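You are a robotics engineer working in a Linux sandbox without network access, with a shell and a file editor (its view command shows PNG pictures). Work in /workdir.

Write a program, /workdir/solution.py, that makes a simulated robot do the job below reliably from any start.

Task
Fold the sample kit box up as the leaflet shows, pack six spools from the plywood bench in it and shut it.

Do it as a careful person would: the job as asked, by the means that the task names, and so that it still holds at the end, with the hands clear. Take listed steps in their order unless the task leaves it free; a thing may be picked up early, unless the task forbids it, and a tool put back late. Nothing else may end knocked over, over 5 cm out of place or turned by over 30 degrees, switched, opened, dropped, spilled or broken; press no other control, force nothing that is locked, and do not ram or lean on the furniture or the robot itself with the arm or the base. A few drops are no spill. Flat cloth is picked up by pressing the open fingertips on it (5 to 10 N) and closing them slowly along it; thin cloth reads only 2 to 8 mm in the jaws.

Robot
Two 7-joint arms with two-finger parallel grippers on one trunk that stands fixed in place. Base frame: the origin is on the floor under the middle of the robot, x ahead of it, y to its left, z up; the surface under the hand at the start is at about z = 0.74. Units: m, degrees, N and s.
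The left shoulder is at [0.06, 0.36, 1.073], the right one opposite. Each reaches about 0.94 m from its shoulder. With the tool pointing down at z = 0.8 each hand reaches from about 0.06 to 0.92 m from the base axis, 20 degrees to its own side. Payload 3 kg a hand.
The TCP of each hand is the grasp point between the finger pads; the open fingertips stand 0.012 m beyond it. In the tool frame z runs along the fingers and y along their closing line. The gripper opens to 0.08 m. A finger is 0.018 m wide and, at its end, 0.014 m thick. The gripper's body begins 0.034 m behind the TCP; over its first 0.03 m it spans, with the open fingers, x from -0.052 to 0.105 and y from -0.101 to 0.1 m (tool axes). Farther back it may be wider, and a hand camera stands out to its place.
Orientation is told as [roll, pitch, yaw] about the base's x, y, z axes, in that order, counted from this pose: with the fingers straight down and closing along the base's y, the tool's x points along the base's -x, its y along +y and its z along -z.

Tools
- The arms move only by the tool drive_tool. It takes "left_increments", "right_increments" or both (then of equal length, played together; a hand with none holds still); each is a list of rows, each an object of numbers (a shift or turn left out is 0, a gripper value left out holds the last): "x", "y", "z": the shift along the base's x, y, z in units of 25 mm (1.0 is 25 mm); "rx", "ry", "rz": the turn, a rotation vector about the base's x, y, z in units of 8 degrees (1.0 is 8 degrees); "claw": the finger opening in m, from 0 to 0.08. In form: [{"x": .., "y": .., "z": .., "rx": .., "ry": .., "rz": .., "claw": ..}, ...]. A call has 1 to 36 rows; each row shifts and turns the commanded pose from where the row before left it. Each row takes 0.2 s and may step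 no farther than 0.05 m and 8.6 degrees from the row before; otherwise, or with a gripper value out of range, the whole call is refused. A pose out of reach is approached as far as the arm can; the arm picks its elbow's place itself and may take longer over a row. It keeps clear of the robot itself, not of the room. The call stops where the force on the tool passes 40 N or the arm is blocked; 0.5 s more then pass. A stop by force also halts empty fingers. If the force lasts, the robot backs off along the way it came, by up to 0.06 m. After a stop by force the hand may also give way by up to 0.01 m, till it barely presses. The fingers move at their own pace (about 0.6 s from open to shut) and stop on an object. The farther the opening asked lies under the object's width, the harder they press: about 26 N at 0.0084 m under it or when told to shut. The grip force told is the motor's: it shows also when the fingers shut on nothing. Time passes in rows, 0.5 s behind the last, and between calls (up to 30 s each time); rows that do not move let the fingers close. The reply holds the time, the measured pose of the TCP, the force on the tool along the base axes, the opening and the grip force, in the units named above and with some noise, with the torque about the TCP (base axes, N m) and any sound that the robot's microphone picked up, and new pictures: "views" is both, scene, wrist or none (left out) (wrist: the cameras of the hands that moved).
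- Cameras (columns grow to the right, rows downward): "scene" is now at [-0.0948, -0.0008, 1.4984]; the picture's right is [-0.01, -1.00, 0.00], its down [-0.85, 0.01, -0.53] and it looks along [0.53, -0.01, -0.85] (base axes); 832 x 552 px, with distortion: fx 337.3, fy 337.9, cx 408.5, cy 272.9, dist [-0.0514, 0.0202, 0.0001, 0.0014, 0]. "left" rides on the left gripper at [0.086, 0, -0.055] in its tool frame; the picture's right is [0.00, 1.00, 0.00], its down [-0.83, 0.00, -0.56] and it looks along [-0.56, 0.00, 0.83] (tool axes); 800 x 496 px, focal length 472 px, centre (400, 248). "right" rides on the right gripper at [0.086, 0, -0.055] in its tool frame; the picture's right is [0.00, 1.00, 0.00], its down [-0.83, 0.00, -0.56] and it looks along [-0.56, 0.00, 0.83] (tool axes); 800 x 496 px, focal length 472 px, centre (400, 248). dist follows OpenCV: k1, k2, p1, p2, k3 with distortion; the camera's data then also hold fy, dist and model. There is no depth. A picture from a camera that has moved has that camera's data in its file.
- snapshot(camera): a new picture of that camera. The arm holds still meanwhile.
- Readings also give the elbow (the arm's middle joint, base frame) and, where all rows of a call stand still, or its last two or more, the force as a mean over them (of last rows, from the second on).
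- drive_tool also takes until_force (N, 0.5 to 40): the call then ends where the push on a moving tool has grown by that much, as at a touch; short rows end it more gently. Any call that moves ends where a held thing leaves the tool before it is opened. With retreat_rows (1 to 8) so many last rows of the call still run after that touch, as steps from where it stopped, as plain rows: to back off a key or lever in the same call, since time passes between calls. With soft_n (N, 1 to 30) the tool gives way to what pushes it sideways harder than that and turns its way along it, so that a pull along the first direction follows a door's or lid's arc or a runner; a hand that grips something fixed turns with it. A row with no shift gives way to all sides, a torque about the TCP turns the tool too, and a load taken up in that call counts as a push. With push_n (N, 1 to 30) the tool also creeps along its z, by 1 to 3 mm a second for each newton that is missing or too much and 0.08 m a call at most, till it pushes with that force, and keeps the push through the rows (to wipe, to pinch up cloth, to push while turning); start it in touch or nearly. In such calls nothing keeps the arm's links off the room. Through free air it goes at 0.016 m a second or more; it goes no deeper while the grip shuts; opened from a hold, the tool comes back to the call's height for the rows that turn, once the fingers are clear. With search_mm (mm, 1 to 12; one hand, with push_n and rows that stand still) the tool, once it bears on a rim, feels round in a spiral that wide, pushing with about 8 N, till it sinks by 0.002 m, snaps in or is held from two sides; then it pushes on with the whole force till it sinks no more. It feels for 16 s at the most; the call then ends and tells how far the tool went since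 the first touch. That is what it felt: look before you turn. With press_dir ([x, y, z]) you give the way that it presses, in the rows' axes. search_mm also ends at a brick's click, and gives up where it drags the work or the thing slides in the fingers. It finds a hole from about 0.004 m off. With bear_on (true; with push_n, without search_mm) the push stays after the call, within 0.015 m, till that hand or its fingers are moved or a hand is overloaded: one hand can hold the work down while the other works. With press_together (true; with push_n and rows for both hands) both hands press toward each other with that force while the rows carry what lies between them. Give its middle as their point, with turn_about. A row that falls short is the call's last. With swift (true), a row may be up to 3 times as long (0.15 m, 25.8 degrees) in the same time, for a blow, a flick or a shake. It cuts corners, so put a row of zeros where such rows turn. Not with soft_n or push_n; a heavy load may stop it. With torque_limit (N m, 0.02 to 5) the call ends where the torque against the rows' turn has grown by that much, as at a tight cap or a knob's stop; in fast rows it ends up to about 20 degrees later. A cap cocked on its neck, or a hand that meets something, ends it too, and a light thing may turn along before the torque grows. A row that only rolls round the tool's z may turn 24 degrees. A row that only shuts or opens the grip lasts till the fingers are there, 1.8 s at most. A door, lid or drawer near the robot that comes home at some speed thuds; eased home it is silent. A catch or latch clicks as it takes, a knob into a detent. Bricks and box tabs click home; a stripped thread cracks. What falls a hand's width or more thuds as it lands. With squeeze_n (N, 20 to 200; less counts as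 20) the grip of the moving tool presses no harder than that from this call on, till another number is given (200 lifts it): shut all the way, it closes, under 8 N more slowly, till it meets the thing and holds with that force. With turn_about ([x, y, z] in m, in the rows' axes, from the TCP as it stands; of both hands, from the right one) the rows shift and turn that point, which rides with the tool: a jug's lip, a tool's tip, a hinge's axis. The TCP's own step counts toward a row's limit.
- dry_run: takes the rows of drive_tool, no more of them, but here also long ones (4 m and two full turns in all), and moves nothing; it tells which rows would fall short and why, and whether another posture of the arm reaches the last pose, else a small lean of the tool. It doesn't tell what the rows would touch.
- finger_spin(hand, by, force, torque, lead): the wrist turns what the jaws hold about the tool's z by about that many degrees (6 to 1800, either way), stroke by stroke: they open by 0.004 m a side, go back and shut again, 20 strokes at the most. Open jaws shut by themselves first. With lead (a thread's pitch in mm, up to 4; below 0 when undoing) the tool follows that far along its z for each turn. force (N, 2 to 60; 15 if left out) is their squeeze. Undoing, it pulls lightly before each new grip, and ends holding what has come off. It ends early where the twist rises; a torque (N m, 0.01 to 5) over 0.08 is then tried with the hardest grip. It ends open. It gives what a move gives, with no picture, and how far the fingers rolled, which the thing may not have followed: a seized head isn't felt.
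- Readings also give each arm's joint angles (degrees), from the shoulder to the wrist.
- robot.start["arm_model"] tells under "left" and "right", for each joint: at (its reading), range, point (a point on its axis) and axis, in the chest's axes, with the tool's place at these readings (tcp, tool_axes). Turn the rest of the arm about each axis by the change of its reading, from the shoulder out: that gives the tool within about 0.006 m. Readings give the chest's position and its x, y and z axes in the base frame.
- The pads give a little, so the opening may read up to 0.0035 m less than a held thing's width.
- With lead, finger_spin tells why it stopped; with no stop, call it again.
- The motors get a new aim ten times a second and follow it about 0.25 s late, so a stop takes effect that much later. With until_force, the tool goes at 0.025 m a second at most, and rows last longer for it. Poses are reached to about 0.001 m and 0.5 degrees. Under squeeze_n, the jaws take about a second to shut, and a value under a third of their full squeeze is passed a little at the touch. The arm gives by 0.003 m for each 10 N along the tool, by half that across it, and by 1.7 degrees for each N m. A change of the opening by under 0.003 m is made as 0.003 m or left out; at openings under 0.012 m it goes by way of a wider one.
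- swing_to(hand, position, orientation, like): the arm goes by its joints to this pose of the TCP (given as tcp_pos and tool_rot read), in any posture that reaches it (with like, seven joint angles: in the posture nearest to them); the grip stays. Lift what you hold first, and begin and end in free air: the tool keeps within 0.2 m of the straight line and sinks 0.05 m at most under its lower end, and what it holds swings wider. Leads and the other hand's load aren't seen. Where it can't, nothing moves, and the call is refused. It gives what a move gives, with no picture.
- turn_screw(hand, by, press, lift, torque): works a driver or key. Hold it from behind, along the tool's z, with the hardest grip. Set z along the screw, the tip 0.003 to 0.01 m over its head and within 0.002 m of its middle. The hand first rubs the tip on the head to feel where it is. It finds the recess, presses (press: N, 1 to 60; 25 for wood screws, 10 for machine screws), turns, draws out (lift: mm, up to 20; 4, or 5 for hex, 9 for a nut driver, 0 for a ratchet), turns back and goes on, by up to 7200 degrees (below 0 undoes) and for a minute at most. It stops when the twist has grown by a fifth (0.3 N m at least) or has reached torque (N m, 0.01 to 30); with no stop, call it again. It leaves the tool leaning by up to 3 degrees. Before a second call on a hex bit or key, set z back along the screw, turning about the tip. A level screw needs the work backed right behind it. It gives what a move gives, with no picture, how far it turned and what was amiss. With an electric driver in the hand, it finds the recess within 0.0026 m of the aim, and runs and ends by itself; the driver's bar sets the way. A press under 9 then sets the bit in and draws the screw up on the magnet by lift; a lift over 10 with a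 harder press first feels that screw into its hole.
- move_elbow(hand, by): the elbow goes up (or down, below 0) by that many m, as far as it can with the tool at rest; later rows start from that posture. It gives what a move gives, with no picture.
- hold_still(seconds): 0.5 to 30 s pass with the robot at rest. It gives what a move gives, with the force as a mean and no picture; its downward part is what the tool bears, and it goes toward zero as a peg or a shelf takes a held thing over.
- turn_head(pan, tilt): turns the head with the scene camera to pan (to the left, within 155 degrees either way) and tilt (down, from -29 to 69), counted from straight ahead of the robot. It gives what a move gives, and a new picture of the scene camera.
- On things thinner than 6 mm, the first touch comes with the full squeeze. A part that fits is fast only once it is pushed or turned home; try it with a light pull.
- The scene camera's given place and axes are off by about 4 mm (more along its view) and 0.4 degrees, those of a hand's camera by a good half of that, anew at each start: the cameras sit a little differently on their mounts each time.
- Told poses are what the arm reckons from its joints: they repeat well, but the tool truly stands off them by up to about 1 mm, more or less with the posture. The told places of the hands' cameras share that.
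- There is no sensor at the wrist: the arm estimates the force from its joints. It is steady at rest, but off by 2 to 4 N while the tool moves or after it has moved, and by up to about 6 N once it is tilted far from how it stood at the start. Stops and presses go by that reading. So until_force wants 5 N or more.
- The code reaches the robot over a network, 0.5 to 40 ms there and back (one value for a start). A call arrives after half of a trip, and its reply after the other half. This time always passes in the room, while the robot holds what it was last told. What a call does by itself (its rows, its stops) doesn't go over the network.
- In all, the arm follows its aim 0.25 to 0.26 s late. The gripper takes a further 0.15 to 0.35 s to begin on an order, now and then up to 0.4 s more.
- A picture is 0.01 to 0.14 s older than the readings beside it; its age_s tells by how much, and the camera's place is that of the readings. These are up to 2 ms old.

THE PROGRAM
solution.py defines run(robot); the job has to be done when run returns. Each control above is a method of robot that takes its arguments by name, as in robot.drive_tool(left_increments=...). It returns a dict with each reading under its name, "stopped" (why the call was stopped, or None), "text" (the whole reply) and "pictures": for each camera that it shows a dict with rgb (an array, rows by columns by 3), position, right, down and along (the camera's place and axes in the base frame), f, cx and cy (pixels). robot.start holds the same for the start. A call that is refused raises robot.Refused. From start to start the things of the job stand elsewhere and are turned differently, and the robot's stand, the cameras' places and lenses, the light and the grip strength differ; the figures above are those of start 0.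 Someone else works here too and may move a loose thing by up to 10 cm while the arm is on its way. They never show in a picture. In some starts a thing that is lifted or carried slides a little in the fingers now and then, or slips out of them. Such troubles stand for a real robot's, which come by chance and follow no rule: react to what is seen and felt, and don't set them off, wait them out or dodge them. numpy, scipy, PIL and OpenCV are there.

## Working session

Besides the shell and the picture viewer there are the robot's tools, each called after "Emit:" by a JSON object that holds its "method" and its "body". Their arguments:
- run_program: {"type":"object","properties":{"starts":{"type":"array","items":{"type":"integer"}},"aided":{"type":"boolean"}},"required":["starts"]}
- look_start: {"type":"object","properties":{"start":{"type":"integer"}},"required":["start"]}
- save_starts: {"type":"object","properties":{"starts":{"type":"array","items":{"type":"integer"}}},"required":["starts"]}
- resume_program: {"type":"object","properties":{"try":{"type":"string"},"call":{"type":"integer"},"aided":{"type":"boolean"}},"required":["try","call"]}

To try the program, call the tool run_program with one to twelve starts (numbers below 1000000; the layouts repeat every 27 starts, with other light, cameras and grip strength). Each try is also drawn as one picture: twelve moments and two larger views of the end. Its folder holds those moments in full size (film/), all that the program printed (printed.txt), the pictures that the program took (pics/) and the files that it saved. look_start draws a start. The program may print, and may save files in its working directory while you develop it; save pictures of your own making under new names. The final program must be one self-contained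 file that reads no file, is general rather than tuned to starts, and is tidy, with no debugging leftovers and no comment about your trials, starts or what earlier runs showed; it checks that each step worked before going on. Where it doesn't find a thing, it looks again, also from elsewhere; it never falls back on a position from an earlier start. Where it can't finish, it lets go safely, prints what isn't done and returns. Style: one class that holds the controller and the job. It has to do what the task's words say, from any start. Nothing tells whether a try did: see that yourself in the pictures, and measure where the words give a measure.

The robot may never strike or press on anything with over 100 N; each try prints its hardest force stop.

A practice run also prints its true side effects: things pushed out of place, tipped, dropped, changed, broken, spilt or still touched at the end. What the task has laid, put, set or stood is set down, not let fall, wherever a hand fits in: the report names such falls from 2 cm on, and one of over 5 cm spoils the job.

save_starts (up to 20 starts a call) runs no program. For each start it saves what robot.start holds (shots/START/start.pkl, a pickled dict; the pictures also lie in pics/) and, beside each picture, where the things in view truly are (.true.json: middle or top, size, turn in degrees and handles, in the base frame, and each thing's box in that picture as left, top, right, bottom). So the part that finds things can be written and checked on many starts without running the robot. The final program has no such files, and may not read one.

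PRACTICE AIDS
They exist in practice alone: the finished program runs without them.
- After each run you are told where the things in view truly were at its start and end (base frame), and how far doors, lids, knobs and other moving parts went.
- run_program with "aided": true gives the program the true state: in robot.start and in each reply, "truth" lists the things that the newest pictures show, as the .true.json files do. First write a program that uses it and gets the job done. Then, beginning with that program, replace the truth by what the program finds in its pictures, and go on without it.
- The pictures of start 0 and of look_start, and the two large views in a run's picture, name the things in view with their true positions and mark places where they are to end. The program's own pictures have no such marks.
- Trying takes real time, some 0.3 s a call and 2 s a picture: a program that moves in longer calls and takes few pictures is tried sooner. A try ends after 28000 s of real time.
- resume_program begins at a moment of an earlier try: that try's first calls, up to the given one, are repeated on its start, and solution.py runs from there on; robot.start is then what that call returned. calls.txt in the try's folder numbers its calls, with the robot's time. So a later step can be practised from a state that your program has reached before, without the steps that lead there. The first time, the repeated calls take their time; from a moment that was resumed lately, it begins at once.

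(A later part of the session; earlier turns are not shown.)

Emit:
{"method": "run_program", "body": {"starts": [0], "aided": true}}

```text
start 0: the program ran to its end; ended at 16 s after 8 calls; force stops 0; side effects: none; picture: runs/003_start0/film.png
truly, at the start (base frame, m): sample kit box middle [0.395, -0.022, 0.741], turned -84.0 degrees; spool middle [0.489, 0.175, 0.752], turned -54.0 degrees; sample kit box inside top [0.397, -0.022, 0.743], turned -84.0 degrees; spool middle [0.514, -0.206, 0.752], turned 40.0 degrees; spool middle [0.347, -0.218, 0.752], turned -11.0 degrees; spool middle [0.319, 0.225, 0.752], turned -96.0 degrees; spool middle [0.241, 0.185, 0.752], turned -72.0 degrees; spool middle [0.353, -0.297, 0.752], turned 38.0 degrees; sample kit box left lid wing middle [0.568, 0.102, 0.741], turned to 0.0 degrees (shut 90.0, open 0.0); sample kit box left back ear middle [0.476, 0.102, 0.741], turned to 0.0 degrees (shut 90.0, open 0.0); sample kit box right lid wing middle [0.589, -0.109, 0.741], turned to 0.0 degrees (shut 90.0, open 0.0); sample kit box right back ear middle [0.499, -0.128, 0.741], turned to 0.0 degrees (shut 90.0, open 0.0); sample kit box left side middle [0.383, 0.093, 0.741], turned to 0.0 degrees (shut 90.0, open 0.0); sample kit box lid middle [0.576, -0.004, 0.741], turned to 0.0 degrees (shut 90.0, open 0.0); sample kit box back wall middle [0.488, -0.013, 0.741], turned to -0.0 degrees (shut 90.0, open 0.0); sample kit box right side middle [0.407, -0.137, 0.741], turned to 0.0 degrees (shut 90.0, open 0.0)
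truly, at the end (base frame, m): sample kit box middle [0.395, -0.022, 0.741], turned -84.0 degrees; spool middle [0.489, 0.175, 0.752], turned -54.0 degrees; sample kit box inside top [0.397, -0.022, 0.743], turned -84.0 degrees; spool middle [0.514, -0.206, 0.752], turned 40.0 degrees; spool middle [0.347, -0.218, 0.752], turned -11.0 degrees; spool middle [0.319, 0.225, 0.752], turned -96.0 degrees; spool middle [0.241, 0.185, 0.752], turned -72.0 degrees; spool middle [0.353, -0.297, 0.752], turned 38.0 degrees; sample kit box back wall middle [0.488, -0.013, 0.741], turned to -0.0 degrees (shut 90.0, open 0.0); sample kit box left side middle [0.383, 0.093, 0.741], turned to 0.0 degrees (shut 90.0, open 0.0); sample kit box front wall middle [0.302, -0.032, 0.741], turned to -0.0 degrees (shut 90.0, open 0.0); sample kit box left back ear middle [0.476, 0.102, 0.741], turned to 0.0 degrees (shut 90.0, open 0.0); sample kit box wall top middle [0.278, -0.034, 0.741], turned to -0.0 degrees (shut 90.0, open 0.0); sample kit box right side middle [0.407, -0.137, 0.741], turned to 0.0 degrees (shut 90.0, open 0.0); sample kit box left front ear middle [0.289, 0.083, 0.741], turned to -0.0 degrees (shut 90.0, open 0.0); sample kit box inner wall middle [0.253, -0.037, 0.741], turned to 0.0 degrees (shut 90.0, open 0.0)
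truly, parts that move: sample kit box left lid wing turns from 90 (shut) to 0 (open) degrees: 0 at the start, 0 to 0 on the way, 0 at the end; sample kit box left back ear turns from 90 (shut) to 0 (open) degrees: 0 at the start, 0 to 0 on the way, 0 at the end; sample kit box right lid wing turns from 90 (shut) to 0 (open) degrees: 0 at the start, 0 to 0 on the way, 0 at the end; sample kit box right back ear turns from 90 (shut) to 0 (open) degrees: 0 at the start, 0 to 0 on the way, 0 at the end; sample kit box left side turns from 90 (shut) to 0 (open) degrees: 0 at the start, 0 to 0 on the way, 0 at the end; sample kit box lid turns from 90 (shut) to 0 (open) degrees: 0 at the start, 0 to 0 on the way, 0 at the end; sample kit box back wall turns from 90 (shut) to 0 (open) degrees: -0 at the start, -0 to -0 on the way, -0 at the end; sample kit box right side turns from 90 (shut) to 0 (open) degrees: 0 at the start, 0 to 0 on the way, 0 at the end
0, 0.0, -0.0001], [0.0, 1.0, 0.0], [0.0001, 0.0, 1.0]]
head pan, tilt: [-0.7, 58.3]
left [0.36, -0.03, 0.87] t: 9.2
left_tcp_pos: [0.3595, -0.0288, 0.8703]
left_tool_rot: [0.2, 34.2, 6.0]
left_wrist_force: [1.6, 2.9, 2.2]
left_torque: [-0.08, 0.05, 0.14]
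left_opening: 0.08
left_grasp_force: 0.0
left_joint angles: [7.2, 25.5, 38.1, 123.3, 12.3, 59.1, 42.9]
left_elbow: [0.2469, 0.2851, 1.33]
right_tcp_pos: [0.4502, -0.35, 1.0503]
right_tool_rot: [0.0, 0.0, 0.0]
right_wrist_force: [-2.2, 0.3, -1.3]
right_torque: [0.0, -0.22, -0.04]
right_opening: 0.08
right_grasp_force: 0.1
right_joint angles: [1.6, -26.3, -0.1, 148.6, -0.1, 57.7, 1.5]
right_elbow: [-0.006, -0.3619, 1.393]
left joints allow a turn about the tool's z of: [300.0, -80.0]
chest position: [-0.0003, 0.0, 1.073]
chest axes: [[1.0, 0.0, 0.0002], [0.0, 1.0, -0.0001], [-0.0002, 0.0001, 1.0]]
head pan, tilt: [-0.7, 58.3]
left [0.58, -0.0, 0.87] t: 11.0
left_tcp_pos: [0.5801, -0.0007, 0.8698]
left_tool_rot: [0.1, 33.9, 6.3]
left_wrist_force: [1.1, 1.5, 2.2]
left_torque: [-0.13, -0.04, -0.02]
left_opening: 0.08
left_grasp_force: 0.1
left_joint angles: [9.8, 49.0, 26.4, 79.2, 0.9, 82.4, 38.7]
left_elbow: [0.337, 0.2749, 1.224]
right_tcp_pos: [0.4504, -0.3502, 1.0502]
right_tool_rot: [-0.1, 0.0, 0.0]
right_wrist_force: [-2.2, 0.2, -1.9]
right_torque: [0.03, -0.15, -0.02]
right_opening: 0.08
right_grasp_force: 0.0
right_joint angles: [1.6, -26.3, -0.1, 148.6, -0.1, 57.7, 1.5]
right_elbow: [-0.006, -0.3619, 1.393]
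left joints allow a turn about the tool's z of: [270.0, -90.0]
chest position: [-0.0001, -0.0002, 1.073]
chest axes: [[1.0, 0.0, 0.0], [0.0, 1.0, 0.0001], [0.0, -0.0001, 1.0]]
head pan, tilt: [-0.7, 58.3]
left [0.4, -0.0, 0.95] t: 15.8
left_tcp_pos: [0.4007, 0.001, 0.9514]
left_tool_rot: [-0.4, 0.1, 90.1]
left_wrist_force: [1.3, 1.2, -0.3]
left_torque: [-0.17, 0.14, 0.0]
left_opening: 0.0
left_grasp_force: 20.0
left_joint angles: [132.2, 61.2, -94.0, 131.6, 65.5, 73.7, 93.1]
left_elbow: [-0.0631, 0.102, 1.2299]
right_tcp_pos: [0.4508, -0.3502, 1.05]
right_tool_rot: [0.0, 0.0, 0.0]
right_wrist_force: [-0.9, 1.2, -0.3]
right_torque: [0.01, -0.05, 0.03]
right_opening: 0.08
right_grasp_force: 0.1
right_joint angles: [1.6, -26.3, -0.1, 148.6, -0.1, 57.7, 1.5]
right_elbow: [-0.006, -0.3619, 1.393]
left joints allow a turn about the tool's z of: [340.0, -30.0]
chest position: [0.0002, -0.0002, 1.073]
chest axes: [[1.0, 0.0, -0.0003], [0.0, 1.0, 0.0001], [0.0003, -0.0001, 1.0]]
head pan, tilt: [-0.7, 58.3]
```

```bash
cd /workdir && ls -R runs/003_start0; head -c 1500 runs/003_start0/printed.txt; cat runs/003_start0/calls.txt
```

```text
runs/003_start0:
calls.txt
film
film.png
pics
printed.txt
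solution.py

runs/003_start0/film:
00_0s.png
01_0s.png
02_5s.png
03_5s.png
04_9s.png
05_9s.png
06_11s.png
07_11s.png
08_16s.png
09_16s.png
10_16s.png
11_16s.png

runs/003_start0/pics:
000_left.json
000_left.png
000_right.json
000_right.png
000_scene.json
000_scene.png
002_left.json
002_left.png
003_left.json
003_left.png
004_left.json
004_left.png
006_left.json
006_left.png
007_left.json
007_left.png
007_scene.json
007_scene.png
008_left.json
008_left.png
008_scene.json
008_scene.png
009_left.json
009_left.png
009_scene.json
009_scene.png
/workdir/runs/003_start0 ['.link', 'solution.py', 'printed.txt', 'pics'] ['Refused', 'start']
right [0.45, -0.35, 1.05] t: 1.4
left_tcp_pos: [0.5427, 0.2309, 0.9895]
left_tool_rot: [0.0, 0.1, 0.0]
left_wrist_force: [0.1, 1.3, -0.9]
left_torque: [-0.18, 0.06, -0.14]
left_opening: 0.08
left_grasp_force: 0.1
left_joint angles: [10.4, -2.1, 4.5, 134.0, 0.3, 48.1, 14.8]
left_elbow: [0.1281, 0.341, 1.3921]
right_tcp_pos: [0.4503, -0.3503, 1.0498]
right_tool_rot: [0.1, -0.2, 0.1]
right_wrist_force: [-0.8, 1.1, -1.1]
right_torque: [0.11, 0.04, 0.04]
right_opening: 0.08
right_grasp_force: 0.2
right_joint angles: [1.6, -26.5, -0.2, 148.9, 0.0, 57.4, 1.4]
right_elbow: [-0.0071, -0.362, 1.393]
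right joints allow a turn about the tool's z of: [170.0, -260.0]
chest position: [0.0001, -0.0001, 1.073]
chest axes: [[1.0, 0.0, -0.0002], [0.0, 1.0, 0.0], [0.0002, 0.0, 1.0]]
head pan, tilt: [-0.7, 58.3]
left [0.5, 0.05, 0.98] t: 3.1
left_tcp_pos: [0.4998, 0.0498, 0.9805]
left_tool_rot: [-0.1, -30.3, 0.1]
left_wrist_force: [1.5, 0.6, -0.1]
left_torque: [-0.11, 0.27, 0.01]
left_opening: 0.08
left_grasp_force: 0.1
left_joint angles: [15.0, -0.6, 19.9, 140.2, -49.5, 22.1, 78.6]
left_elbow: [0.124, 0.314, 1.3899]
right_tcp_pos: [0.4504, -0.3502, 1.0502]
right_tool_rot: [0.0, 0.0, 0.0]
right_wrist_force: [-2.3, 1.1, -0.3]
right_torque: [0.1, -0.16, -0.07]
right_opening: 0.08
right_grasp_force: 0.1
right_joint angles: [1.6, -26.3, -0.1, 148.6, -0.1, 57.7, 1.5]
right_elbow: [-0.006, -0.3619, 1.393]
left1 1.4 s drive_tool
2 3.1 s drive_tool
3 4.1 s drive_tool
4 5.4 s drive_tool
5 7.9 s drive_tool
6 9.2 s drive_tool
7 11.0 s drive_tool
8 15.8 s drive_tool
```

View /workdir/runs/003_start0/film.png

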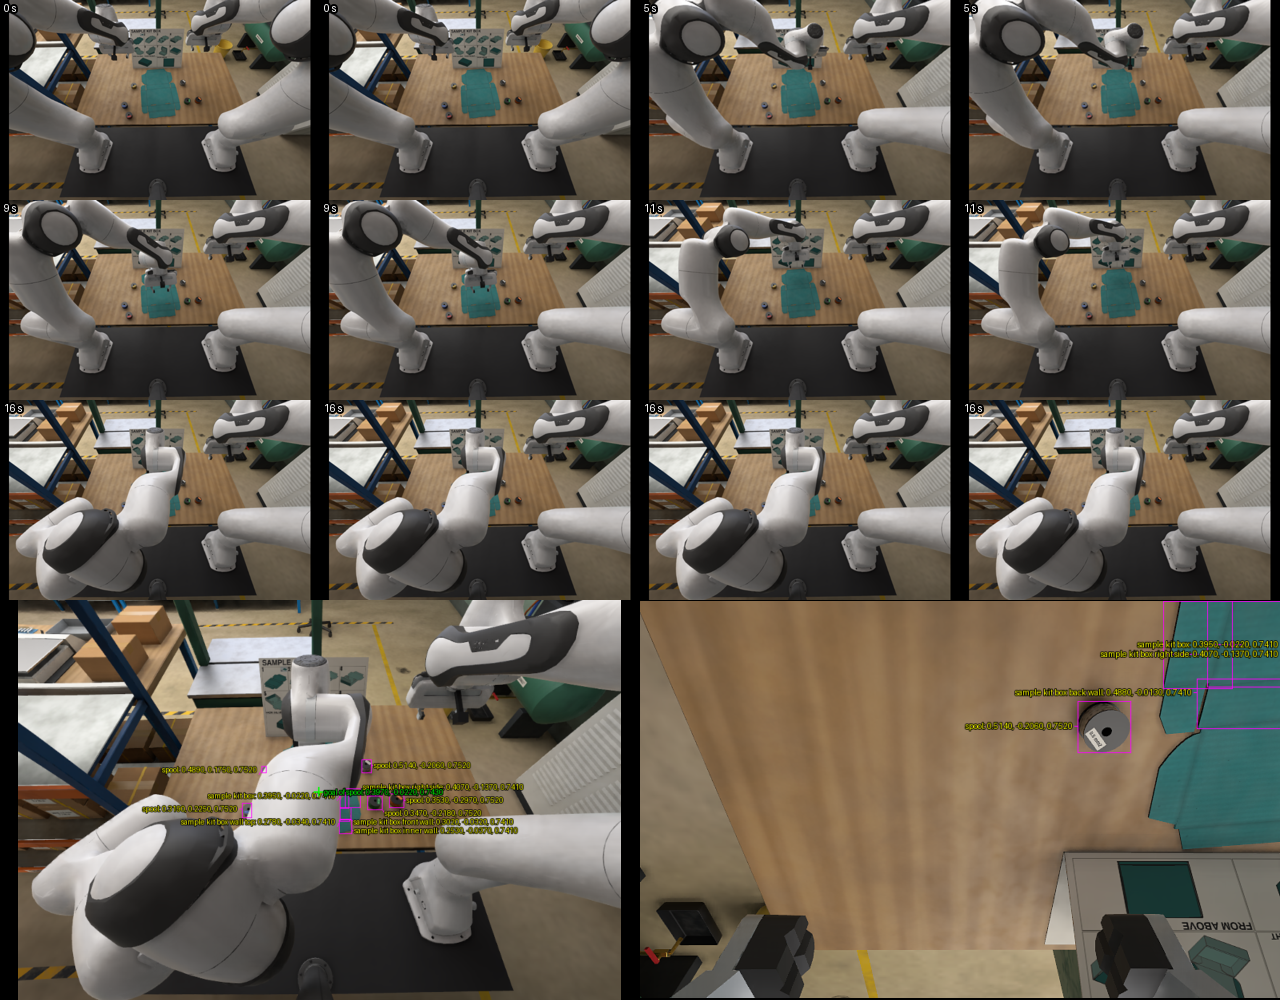

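```bash
cd /workdir && python3 -c "
import cv2,numpy as np
a=[cv2.rotate(cv2.imread(f'runs/003_start0/pics/00{i}_left.png'),cv2.ROTATE_180) for i in (2,3,4,6,7,8)]
cv2.imwrite('tmp/a.png',np.vstack([np.hstack(a[0:2]),np.hstack(a[2:4]),np.hstack(a[4:6])]))
"
```

```text
(no output)
```

View /workdir/tmp/a.png

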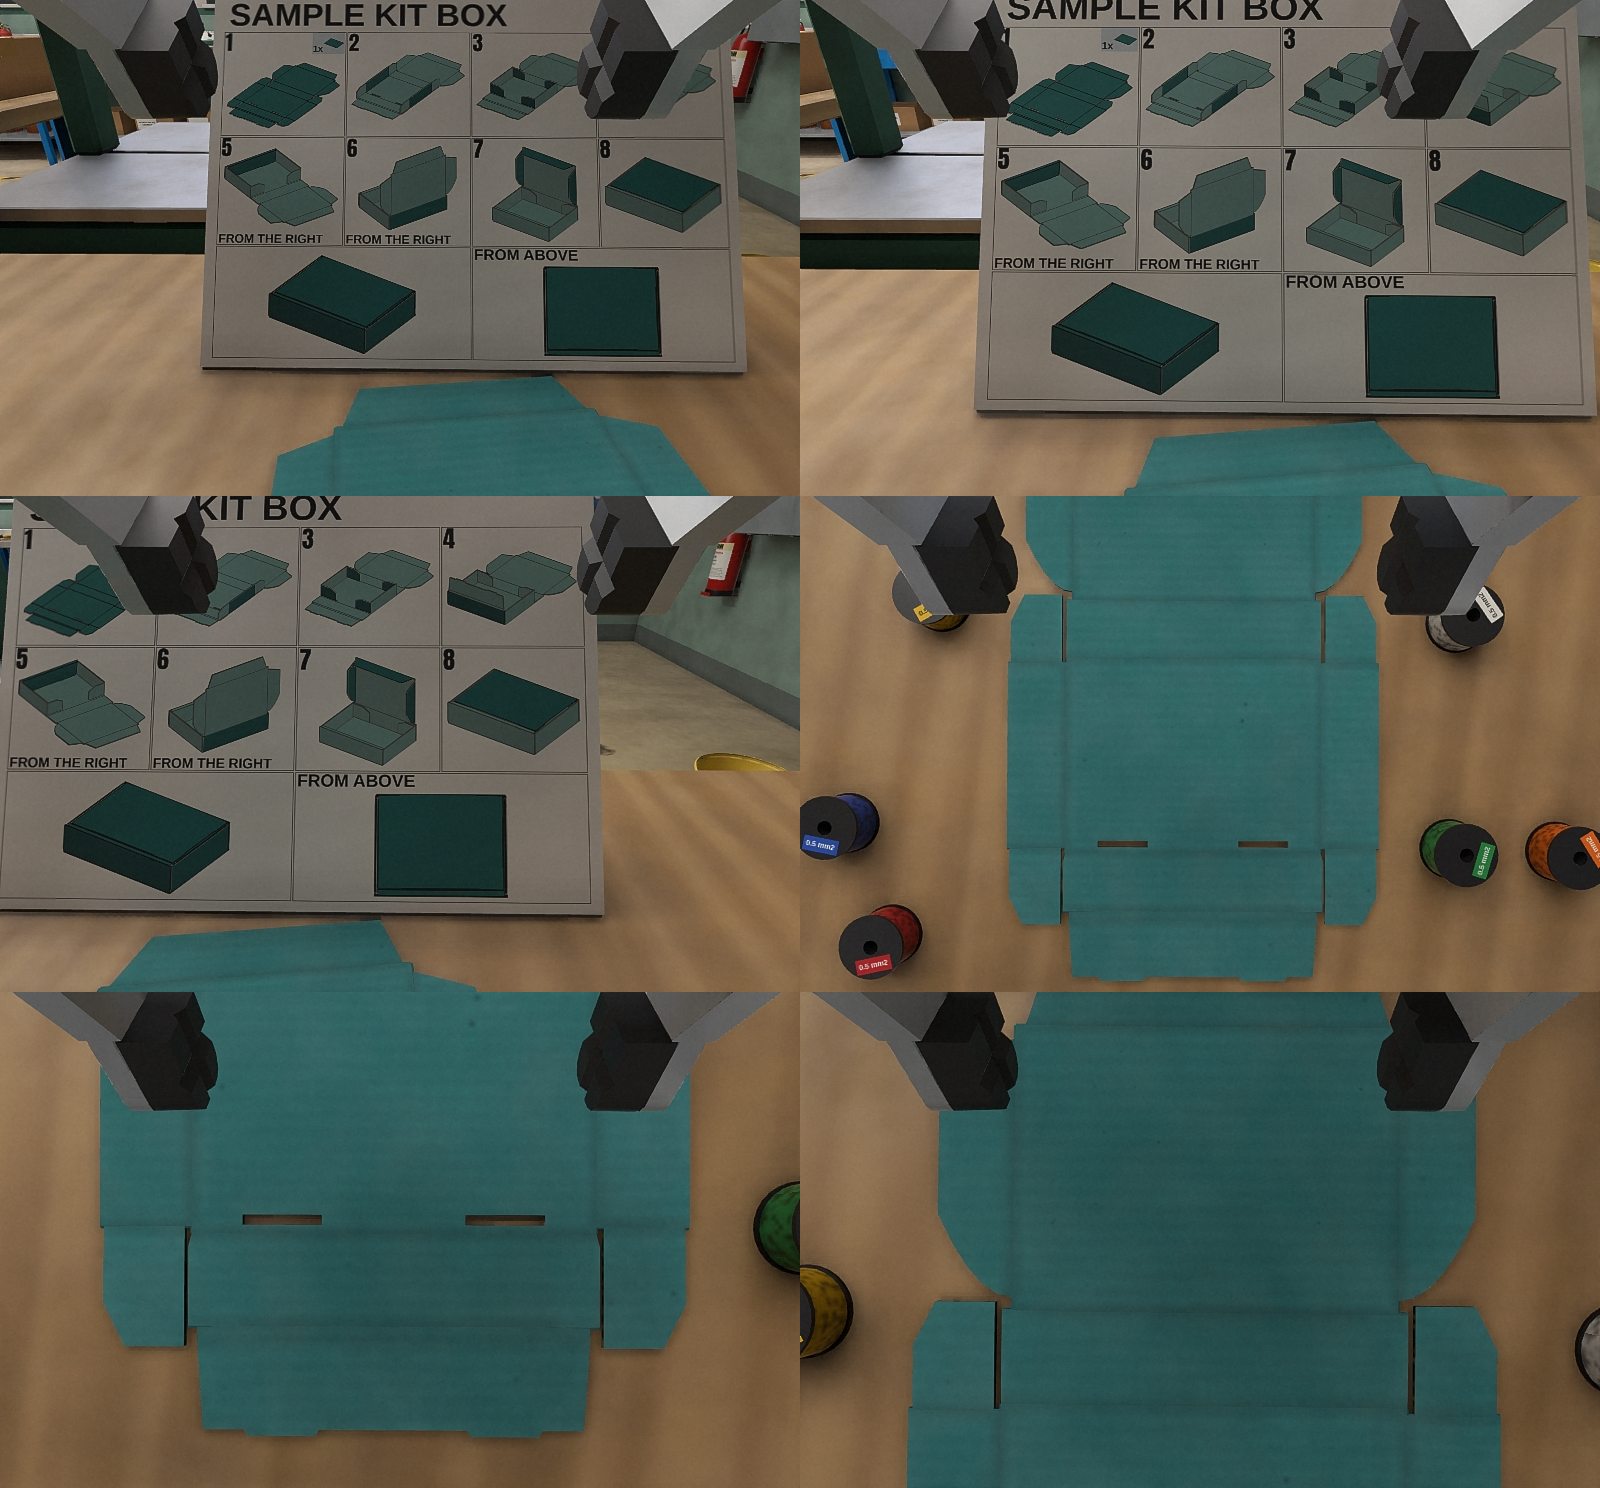

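```bash
cd /workdir && cat > lib.py <<'EOF'
import cv2,numpy as np,json
def load(p):
    c=json.load(open(p+'.json')); c['rgb']=cv2.imread(p+'.png')[:,:,::-1].copy()
    for k in ('position','right','down','along'): c[k]=np.array(c[k])
    return c
def project(c,P):
    d=np.asarray(P,float)-c['position']
    z=d@c['along']; x=d@c['right']/z; y=d@c['down']/z
    if 'dist' in c:
        k1,k2,p1,p2,k3=c['dist']; r2=x*x+y*y; g=1+k1*r2+k2*r2*r2+k3*r2**3
        x,y=x*g+2*p1*x*y+p2*(r2+2*x*x), y*g+p1*(r2+2*y*y)+2*p2*x*y
    return np.stack([c['f']*x+c['cx'],c.get('fy',c['f'])*y+c['cy']],-1)
def ortho(c,o,yaw,ur,vr,z,res):
    # u ahead (picture up), v left (picture left)
    u=np.arange(ur[1],ur[0],-res); v=np.arange(vr[1],vr[0],-res)
    V,U=np.meshgrid(v,u); a=np.radians(yaw)
    P=np.stack([o[0]+U*np.cos(a)-V*np.sin(a),o[1]+U*np.sin(a)+V*np.cos(a),np.full_like(U,z)],-1)
    q=project(c,P).astype(np.float32)
    return cv2.remap(c['rgb'],q[...,0],q[...,1],cv2.INTER_CUBIC)
EOF
python3 -c "
from lib import *
ims=[]
for i in (7,8):
  c=load(f'runs/003_start0/pics/00{i}_left')
  ur=(-0.18,0.04) if i==7 else (0.04,0.26)
  im=ortho(c,(0.395,-0.0222),5.9,ur,(-0.16,0.16),0.743,0.00025).copy()
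  for u in np.arange(-0.18,0.30,0.01):
    y=int((ur[1]-u)/0.00025); cv2.line(im,(0,y),(15,y),(255,255,255),1); cv2.putText(im,'%d'%round(u*1000),(18,y+4),0,0.4,(255,255,255))
  for v in np.arange(-0.16,0.16,0.01):
    x=int((0.16-v)/0.00025); cv2.line(im,(x,0),(x,15),(255,255,255),1); cv2.putText(im,'%d'%round(v*1000),(x-10,28),0,0.35,(255,255,255))
  ims.append(im)
cv2.imwrite('tmp/a.png',np.vstack(ims[::-1])[:,:,::-1])
a=cv2.rotate(cv2.imread('runs/003_start0/pics/004_left.png'),cv2.ROTATE_180)
cv2.imwrite('tmp/b.png',cv2.resize(a[20:420,0:600],None,fx=2.6,fy=2.6,interpolation=cv2.INTER_CUBIC))
"; python3 -c "import mujoco; print(mujoco.__version__)"
```

```text
3.10.0
```

View /workdir/tmp/a.png

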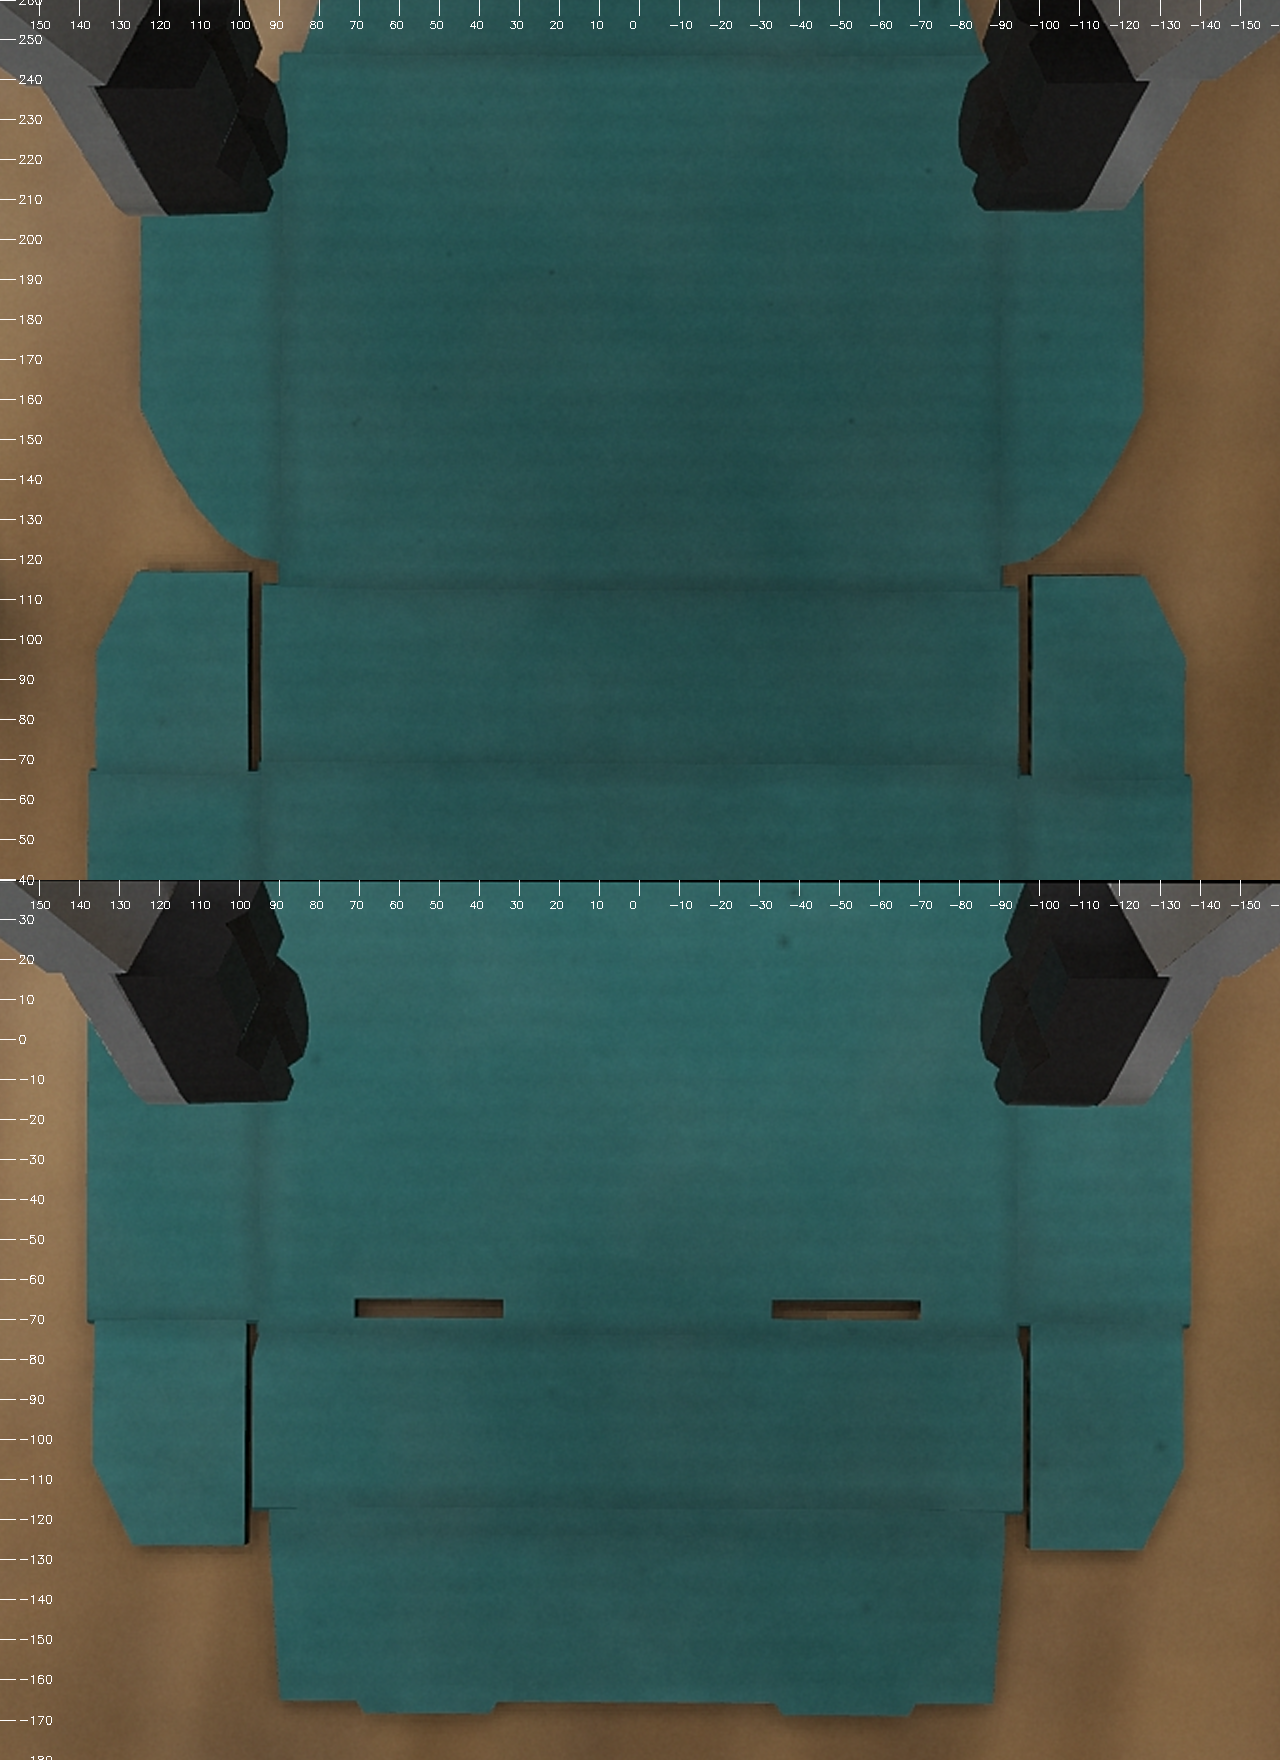

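View /workdir/tmp/b.png

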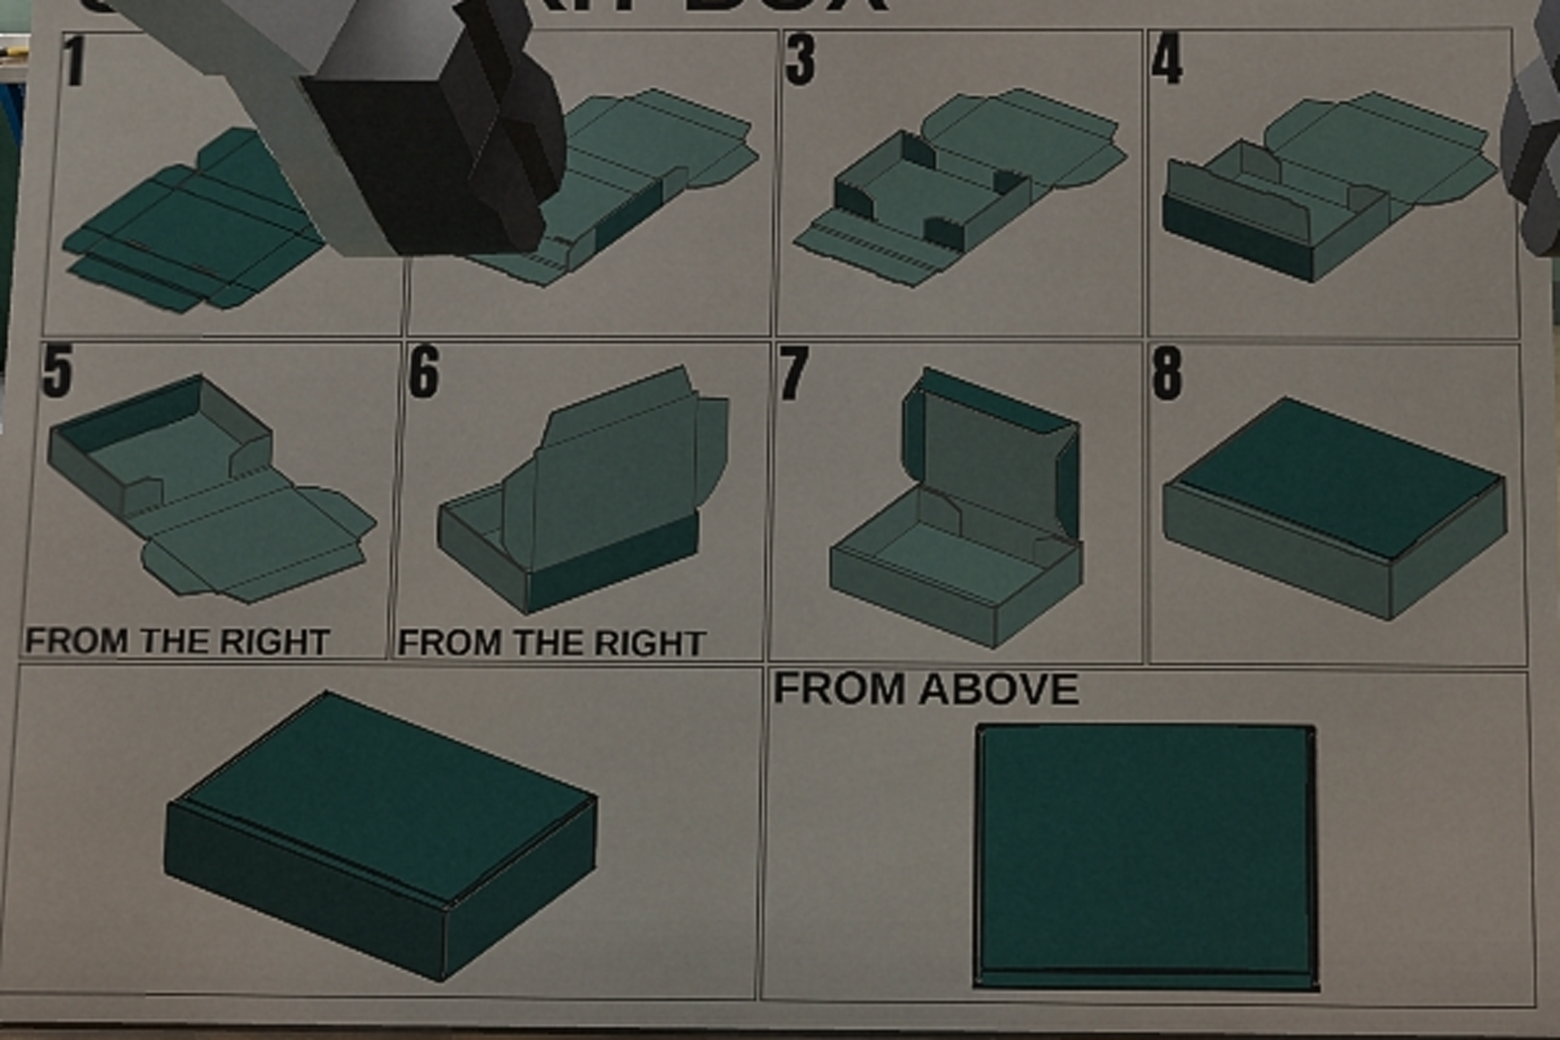

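```bash
cd /workdir && cat > dev.py <<'EOF'
import numpy as np, os, sys, json
from scipy.spatial.transform import Rotation as Rot
R0=np.diag([-1.,1,-1])
def rpy(r,p,y): return Rot.from_euler('xyz',[r,p,y],degrees=True).as_matrix()@R0
def rot(ax,a): return Rot.from_rotvec(np.radians(a)*np.array(ax,float)).as_matrix()
X,Y,Z=np.eye(3)
class C:
    def __init__(s,robot,o=(0.395,-0.0222),yaw=5.8):
        s.r=robot; s.last=robot.start
        s.cmd={h:s.pose(h) for h in ('left','right')}
        s.o=np.array([o[0],o[1],0.74]); s.B=rot(Z,yaw)
    def pose(s,h):
        return np.array(s.last[h+'_tcp_pos']), rpy(*s.last[h+'_tool_rot'])
    def tip(s,h):
        p,R=s.pose(h); return np.round(1000*s.B.T@(p+0.012*R[:,2]-s.o),1)
    def w(s,uvz,R):
        R=s.B@R
        return s.o+s.B@np.array(uvz)/1000-0.012*R[:,2],R
    def go(s,left=None,right=None,step=0.03,turn=7,hold=0,**k):
        # each: list of (uvz_mm of the tip, R in box frame, claw)
        P={h:p for h,p in (('left',left),('right',right)) if p}
        rows={h:[] for h in P}
        for i in range(max(map(len,P.values()))):
            D={}
            for h,p in P.items():
                q=p[min(i,len(p)-1)]; t,R=s.w(q[0],q[1]); p0,Ra=s.cmd[h]
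                D[h]=(t-p0,Rot.from_matrix(R@Ra.T).as_rotvec(degrees=True),q[2] if len(q)>2 else None); s.cmd[h]=(t,R)
            n=int(max(max(1,np.ceil(np.linalg.norm(d)/step),np.ceil(np.linalg.norm(w)/turn)) for d,w,_ in D.values()))
            for h,(d,w,c) in D.items():
                row=dict(zip(['x','y','z','rx','ry','rz'],map(float,list(d/n/0.025)+list(w/n/8))))
                if c is not None: row['claw']=c/1000
                rows[h]+=[row]*n
        for h in rows: rows[h]+=[{}]*hold
        N=len(next(iter(rows.values())))
        for a in range(0,N,36):
            kk=dict(k)
            if a+36<N: kk.pop('views',None)
            s.last=s.r.drive_tool(**{h+'_increments':r[a:a+36] for h,r in rows.items()},**kk)
            if s.last['stopped']:
                print('STOP',s.last['stopped'])
                for h in P: s.cmd[h]=s.pose(h)
                break
        s.rep(P)
        return s.last
    def rep(s,hs=('left','right')):
        L=s.last
        extra=[l for l in L['text'].split('\n') if not l.startswith(('t:','left_','right_','chest','head','left joints','right joints'))]
        print('t%.1f'%L['t'],*['%s tip%s F%s o%.1f'%(h[0],s.tip(h),np.round(s.B.T@L[h+'_wrist_force'],1),L[h+'_opening']*1000) for h in hs],*extra)
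        if L.get('pictures'): s.truth()
    def truth(s):
        T=s.last.get('truth') or []
        if isinstance(T,dict): T=T.get('things',T)
        out=[]
        for x in T:
            if 'now' in x: out.append('%s=%.0f'%(x['name'][15:],x['now']))
            elif x['name']=='sample kit box': out.append('BOX %s %s t%s'%(x['centre'],x['yaw'],x['tilt']))
        print('   ',', '.join(sorted(out)))
    def snap(s,c):
        s.last=s.r.snapshot(camera=c); s.truth()
def hand(yaw,lean=0,axis=X): return rot(axis,lean)@rpy(0,0,yaw)
EOF
cat > e.py <<'EOF'
def run(robot):
    print(os.path.exists('/workdir/lib.py'))
    c=C(robot)
    L=hand(-90); R=hand(90)
    c.go(left=[((0,220,200),L,0)],right=[((0,-220,200),R,0)])
    print(c.last['text'])
    # view the left fingers with the right camera
    c.go(left=[((0,60,120),L,30)],right=[((0,-40,170),hand(90,56),80)],views='both')
    print(c.last['text'])
    c.go(left=[((0,100,120),L,30)])
    c.go(left=[((0,130,120),hand(0),30)])
    c.go(left=[((0,80,120),hand(0),30)],right=[((0,-40,170),hand(90,56),80)],views='both')
    print(c.last['text'])
    c.go(left=[((0,160,120),hand(0),0),((0,150,40),L,0)],right=[((0,-140,170),R,0),((0,-30,40),R,0)])
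    c.go(right=[((0,-30,6),R,0)],hold=3)
    for z in (4,3,2,1,0,-1,-2): c.go(right=[((0,-30,z),R,0)],hold=3)
    c.go(left=[((0,150,6),L,0)],hold=3)
    for z in (2,1,0,-1,-2,0.3): c.go(left=[((0,150,z),L,0)],hold=3)
    for v in (148,147,146,145): c.go(left=[((0,v,0.3),L,0)],hold=3)
    c.snap('right')
    print(c.last.keys()); print(c.last['truth'])
EOF
cat dev.py e.py > solution.py
```

```text
(no output)
```

Emit:
{"method": "run_program", "body": {"starts": [0], "aided": true}}

```text
start 0: the program ran to its end; ended at 41 s after 26 calls; force stops 0; side effects: kit box is still touched; kit box left side is still touched; picture: runs/004_start0/film.png
truly, at the start (base frame, m): sample kit box middle [0.395, -0.022, 0.741], turned -84.0 degrees; spool middle [0.489, 0.175, 0.752], turned -54.0 degrees; sample kit box inside top [0.397, -0.022, 0.743], turned -84.0 degrees; spool middle [0.514, -0.206, 0.752], turned 40.0 degrees; spool middle [0.347, -0.218, 0.752], turned -11.0 degrees; spool middle [0.319, 0.225, 0.752], turned -96.0 degrees; spool middle [0.241, 0.185, 0.752], turned -72.0 degrees; spool middle [0.353, -0.297, 0.752], turned 38.0 degrees; sample kit box left lid wing middle [0.568, 0.102, 0.741], turned to 0.0 degrees (shut 90.0, open 0.0); sample kit box left back ear middle [0.476, 0.102, 0.741], turned to 0.0 degrees (shut 90.0, open 0.0); sample kit box right lid wing middle [0.589, -0.109, 0.741], turned to 0.0 degrees (shut 90.0, open 0.0); sample kit box right back ear middle [0.499, -0.128, 0.741], turned to 0.0 degrees (shut 90.0, open 0.0); sample kit box left side middle [0.383, 0.093, 0.741], turned to 0.0 degrees (shut 90.0, open 0.0); sample kit box lid middle [0.576, -0.004, 0.741], turned to 0.0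 degrees (shut 90.0, open 0.0); sample kit box back wall middle [0.488, -0.013, 0.741], turned to -0.0 degrees (shut 90.0, open 0.0); sample kit box right side middle [0.407, -0.137, 0.741], turned to 0.0 degrees (shut 90.0, open 0.0)
truly, at the end (base frame, m): sample kit box middle [0.395, -0.022, 0.741], turned -84.0 degrees; spool middle [0.489, 0.175, 0.752], turned -54.0 degrees; sample kit box inside top [0.397, -0.022, 0.743], turned -84.0 degrees; spool middle [0.347, -0.218, 0.752], turned -11.0 degrees; spool middle [0.319, 0.225, 0.752], turned -96.0 degrees; spool middle [0.241, 0.185, 0.752], turned -72.0 degrees; spool middle [0.353, -0.297, 0.752], turned 38.0 degrees; sample kit box left side middle [0.384, 0.093, 0.741], turned to 0.0 degrees (shut 90.0, open 0.0); sample kit box right side middle [0.407, -0.137, 0.741], turned to 0.0 degrees (shut 90.0, open 0.0); sample kit box left back ear middle [0.476, 0.102, 0.741], turned to 0.0 degrees (shut 90.0, open 0.0); sample kit box front wall middle [0.303, -0.031, 0.741], turned to 0.0 degrees (shut 90.0, open 0.0); sample kit box back wall middle [0.488, -0.012, 0.741], turned to 0.0 degrees (shut 90.0, open 0.0); sample kit box left front ear middle [0.289, 0.083, 0.742], turned to -0.0 degrees (shut 90.0, open 0.0); sample kit box wall top middle [0.278, -0.034, 0.742], turned to -0.0 degrees (shut 90.0, open 0.0); sample kit box right back ear middle [0.499, -0.127, 0.742], turned to 0.0 degrees (shut 90.0, open 0.0); sample kit box right front ear middle [0.312, -0.147, 0.742], turned to 0.0 degrees (shut 90.0, open 0.0)
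truly, parts that move: sample kit box left lid wing turns from 90 (shut) to 0 (open) degrees: 0 at the start, 0 to 0 on the way, 0 at the end; sample kit box left back ear turns from 90 (shut) to 0 (open) degrees: 0 at the start, 0 to 0 on the way, 0 at the end; sample kit box right lid wing turns from 90 (shut) to 0 (open) degrees: 0 at the start, 0 to 0 on the way, 0 at the end; sample kit box right back ear turns from 90 (shut) to 0 (open) degrees: 0 at the start, 0 to 0 on the way, 0 at the end; sample kit box left side turns from 90 (shut) to 0 (open) degrees: 0 at the start, 0 to 0 on the way, 0 at the end; sample kit box lid turns from 90 (shut) to 0 (open) degrees: 0 at the start, 0 to 0 on the way, 0 at the end; sample kit box back wall turns from 90 (shut) to 0 (open) degrees: -0 at the start, -0 to -0 on the way, 0 at the end; sample kit box right side turns from 90 (shut) to 0 (open) degrees: 0 at the start, 0 to 0 on the way, 0 at the end
 'sample kit box inside', 'top': [0.397, -0.022, 0.743], 'size': [0.161, 0.106], 'yaw': -84.0}, {'name': 'spool', 'centre': [0.347, -0.218, 0.752], 'size': [0.044, 0.044, 0.024], 'yaw': -11.0, 'tilt': 0, 'foot_top_z': [0.74, 0.764]}, {'name': 'spool', 'centre': [0.319, 0.225, 0.752], 'size': [0.044, 0.044, 0.024], 'yaw': -96.0, 'tilt': 0, 'foot_top_z': [0.74, 0.764]}, {'name': 'spool', 'centre': [0.241, 0.185, 0.752], 'size': [0.044, 0.044, 0.024], 'yaw': -72.0, 'tilt': 0, 'foot_top_z': [0.74, 0.764]}, {'name': 'spool', 'centre': [0.353, -0.297, 0.752], 'size': [0.044, 0.044, 0.024], 'yaw': 38.0, 'tilt': 0, 'foot_top_z': [0.74, 0.764]}, {'name': 'sample kit box left side', 'centre': [0.384, 0.093, 0.741], 'moves': 'turns', 'axis': [0.99, 0.1, 0.0], 'pivot': [0.386, 0.072, 0.741], 'now': 0.0, 'shut_open': [90.0, 0.0]}, {'name':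 'sample kit box right side', 'centre': [0.407, -0.137, 0.741], 'moves': 'turns', 'axis': [-0.99, -0.1, 0.0], 'pivot': [0.405, -0.115, 0.741], 'now': 0.0, 'shut_open': [90.0, 0.0]}, {'name': 'sample kit box left back ear', 'centre': [0.476, 0.102, 0.741], 'handles': [[0.495, 0.095, 0.742]], 'moves': 'turns', 'axis': [0.1, -0.99, 0.0], 'pivot': [0.451, 0.101, 0.741], 'now': 0.0, 'shut_open': [90.0, 0.0]}, {'name': 'sample kit box front wall', 'centre': [0.303, -0.031, 0.741], 'moves': 'turns', 'axis': [-0.1, 0.99, 0.0], 'pivot': [0.324, -0.029, 0.741], 'now': 0.0, 'shut_open': [90.0, 0.0]}, {'name': 'sample kit box back wall', 'centre': [0.488, -0.012, 0.741], 'moves': 'turns', 'axis': [0.1, -0.99, 0.0], 'pivot': [0.467, -0.015, 0.741], 'now': 0.0, 'shut_open': [90.0, 0.0]}, {'name': 'sample kit box left front ear', 'centre': [0.289, 0.083, 0.742], 'handles': [[0.269, 0.072, 0.742]], 'moves': 'turns', 'axis': [-0.1, 0.99, 0.0], 'pivot': [0.316, 0.087, 0.742], 'now': -0.0, 'shut_open': [90.0, 0.0]}, {'name': 'sample kit box wall top', 'centre': [0.278, -0.034, 0.742], 'moves': 'turns', 'axis': [-0.1, 0.99, 0.0], 'pivot': [0.281, -0.034, 0.742], 'now': -0.0, 'shut_open': [90.0, 0.0]}, {'name': 'sample kit box right back ear', 'centre': [0.499, -0.127, 0.742], 'handles': [[0.517, -0.121, 0.742]], 'moves': 'turns', 'axis': [0.1, -0.99, 0.0], 'pivot': [0.475, -0.131, 0.741], 'now': 0.0, 'shut_open': [90.0, 0.0]}, {'name': 'sample kit box right front ear', 'centre': [0.312, -0.147, 0.742], 'handles': [[0.291, -0.144, 0.742]], 'moves': 'turns', 'axis': [-0.1, 0.99, 0.0], 'pivot': [0.339, -0.145, 0.742], 'now': 0.0, 'shut_open': [90.0, 0.0]}]
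```

```bash
cd /workdir && grep -v -E "^(left_|right_|chest|head|left j|right j|\[\{|dict)" runs/004_start0/printed.txt | cut -c1-250; grep angles runs/004_start0/printed.txt; ls runs/004_start0/pics; python3 -c "
import cv2,numpy as np,glob
f=sorted(glob.glob('runs/004_start0/pics/*_right.png'))[1:]
a=[cv2.rotate(cv2.imread(x),cv2.ROTATE_180) for x in f]
a.append(cv2.resize(cv2.imread('runs/004_start0/film/11_41s.png')[50:400,150:700],(800,496)))
cv2.imwrite('tmp/a.png',np.vstack([np.hstack(a[0:2]),np.hstack(a[2:4])]))
"
```

```text
True
t3.4 l tip[  0.5 220.2 200. ] F[1.5 1.2 0.1] o0.0 r tip[ 2.000e-01 -2.193e+02  2.003e+02] F[-0.9 -0.6 -0.6] o0.0
t: 3.4
t5.5 l tip[  0.2  59.8 120. ] F[0.2 1.8 0.9] o30.1 r tip[  0.2 -40.2 169.8] F[-1.1  1.8 -0.7] o80.0
    BOX [0.395, -0.022, 0.741] -84.0 t0, back wall=-0, front wall=-0, inner wall=0, left back ear=0, left front ear=-0, left side=0, right back ear=0, right side=0, wall top=-0
t: 5.5
t6.5 l tip[  0.3 100.5 119.9] F[ 0.2 -0.5  0.2] o30.1
t9.6 l tip[  1.  130.7 120.1] F[ 1.7  0.4 -0.3] o30.1
t10.5 l tip[  0.3  80.4 120.4] F[2.1 2.6 1.2] o30.1 r tip[  0.2 -40.  169.9] F[-0.3  1.3 -0.5] o80.0
    BOX [0.395, -0.022, 0.741] -84.0 t0, back wall=-0, front wall=-0, inner wall=0, left back ear=0, left front ear=-0, left side=0, right back ear=0, right side=0, wall top=-0
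t: 10.5
t15.3 l tip[  0.7 149.3  39. ] F[0.7 1.1 2.8] o0.0 r tip[ -0.6 -29.7  40.5] F[-0.5  0.2 -0.1] o0.0
t16.8 r tip[ -0.6 -30.1   6. ] F[-0.3  0.3 -0.2] o0.0
t18.1 r tip[ -0.3 -29.9   4.3] F[-0.7  0.3  0.5] o0.0
t19.4 r tip[ -0.4 -30.1   3.4] F[-0.6  0.4  0.6] o0.0
t20.7 r tip[ -0.3 -30.    3. ] F[-1.2 -0.5  3.4] o0.0
t22.0 r tip[ -0.3 -30.    3. ] F[-1.8 -1.   6. ] o0.0
t23.3 r tip[ -0.2 -30.    2.9] F[-2.7 -1.5  8.7] o0.0
t24.6 r tip[ -0.2 -30.    2.9] F[-3.4 -2.2 11.2] o0.0
t25.9 r tip[ -0.2 -30.    2.9] F[-4.  -2.8 13.9] o0.0
t27.4 l tip[  0.6 149.8   5.5] F[1.  1.9 0.6] o0.0
t28.8 l tip[  0.5 149.7   1.8] F[2.2 1.5 1.1] o0.0
t30.1 l tip[  0.4 149.7   0.7] F[1.6 0.7 1.6] o0.0
t31.4 l tip[  1.2 149.6   0.3] F[2.3 0.9 3.7] o0.0
t32.7 l tip[  1.2 149.6   0.3] F[1.1 1.6 6.9] o0.0
t34.0 l tip[  1.2 149.6   0.3] F[0.4 2.1 9.6] o0.0
t35.3 l tip[  1.2 149.6   0.3] F[1.6 1.  4.2] o0.0
t36.6 l tip[  0.9 148.5   0.4] F[1.5 4.7 5.2] o0.0
t37.9 l tip[  0.8 147.3   0.3] F[0.8 4.7 4.8] o0.0
t39.2 l tip[  0.5 146.    0.3] F[0.8 4.7 4.5] o0.0
t40.5 l tip[  0.5 146.    0.3] F[-1.1  5.9  5.3] o0.0
    BOX [0.395, -0.022, 0.741] -84.0 t0, back wall=0, front wall=0, left back ear=0, left front ear=-0, left side=0, right back ear=0, right front ear=0, right side=0, wall top=-0
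left_joint angles: [25.3, -23.1, 2.5, 162.4, 1.4, 40.6, -57.8]
right_joint angles: [16.7, -18.7, 2.0, 158.5, 0.7, 39.9, -77.8]
left_joint angles: [31.7, 6.7, 12.3, 145.1, -3.4, 28.5, -37.4]
right_joint angles: [41.2, -0.1, -14.5, 151.4, 89.5, 50.5, -144.8]
left_joint angles: [31.1, 4.6, 11.4, 147.9, -2.4, 27.8, 50.3]
right_joint angles: [41.1, -0.1, -14.4, 151.4, 89.4, 50.6, -144.7]
000_left.json
000_left.png
000_right.json
000_right.png
000_scene.json
000_scene.png
002_left.json
002_left.png
002_right.json
002_right.png
002_scene.json
002_scene.png
005_left.json
005_left.png
005_right.json
005_right.png
005_scene.json
005_scene.png
031_right.json
031_right.png
```

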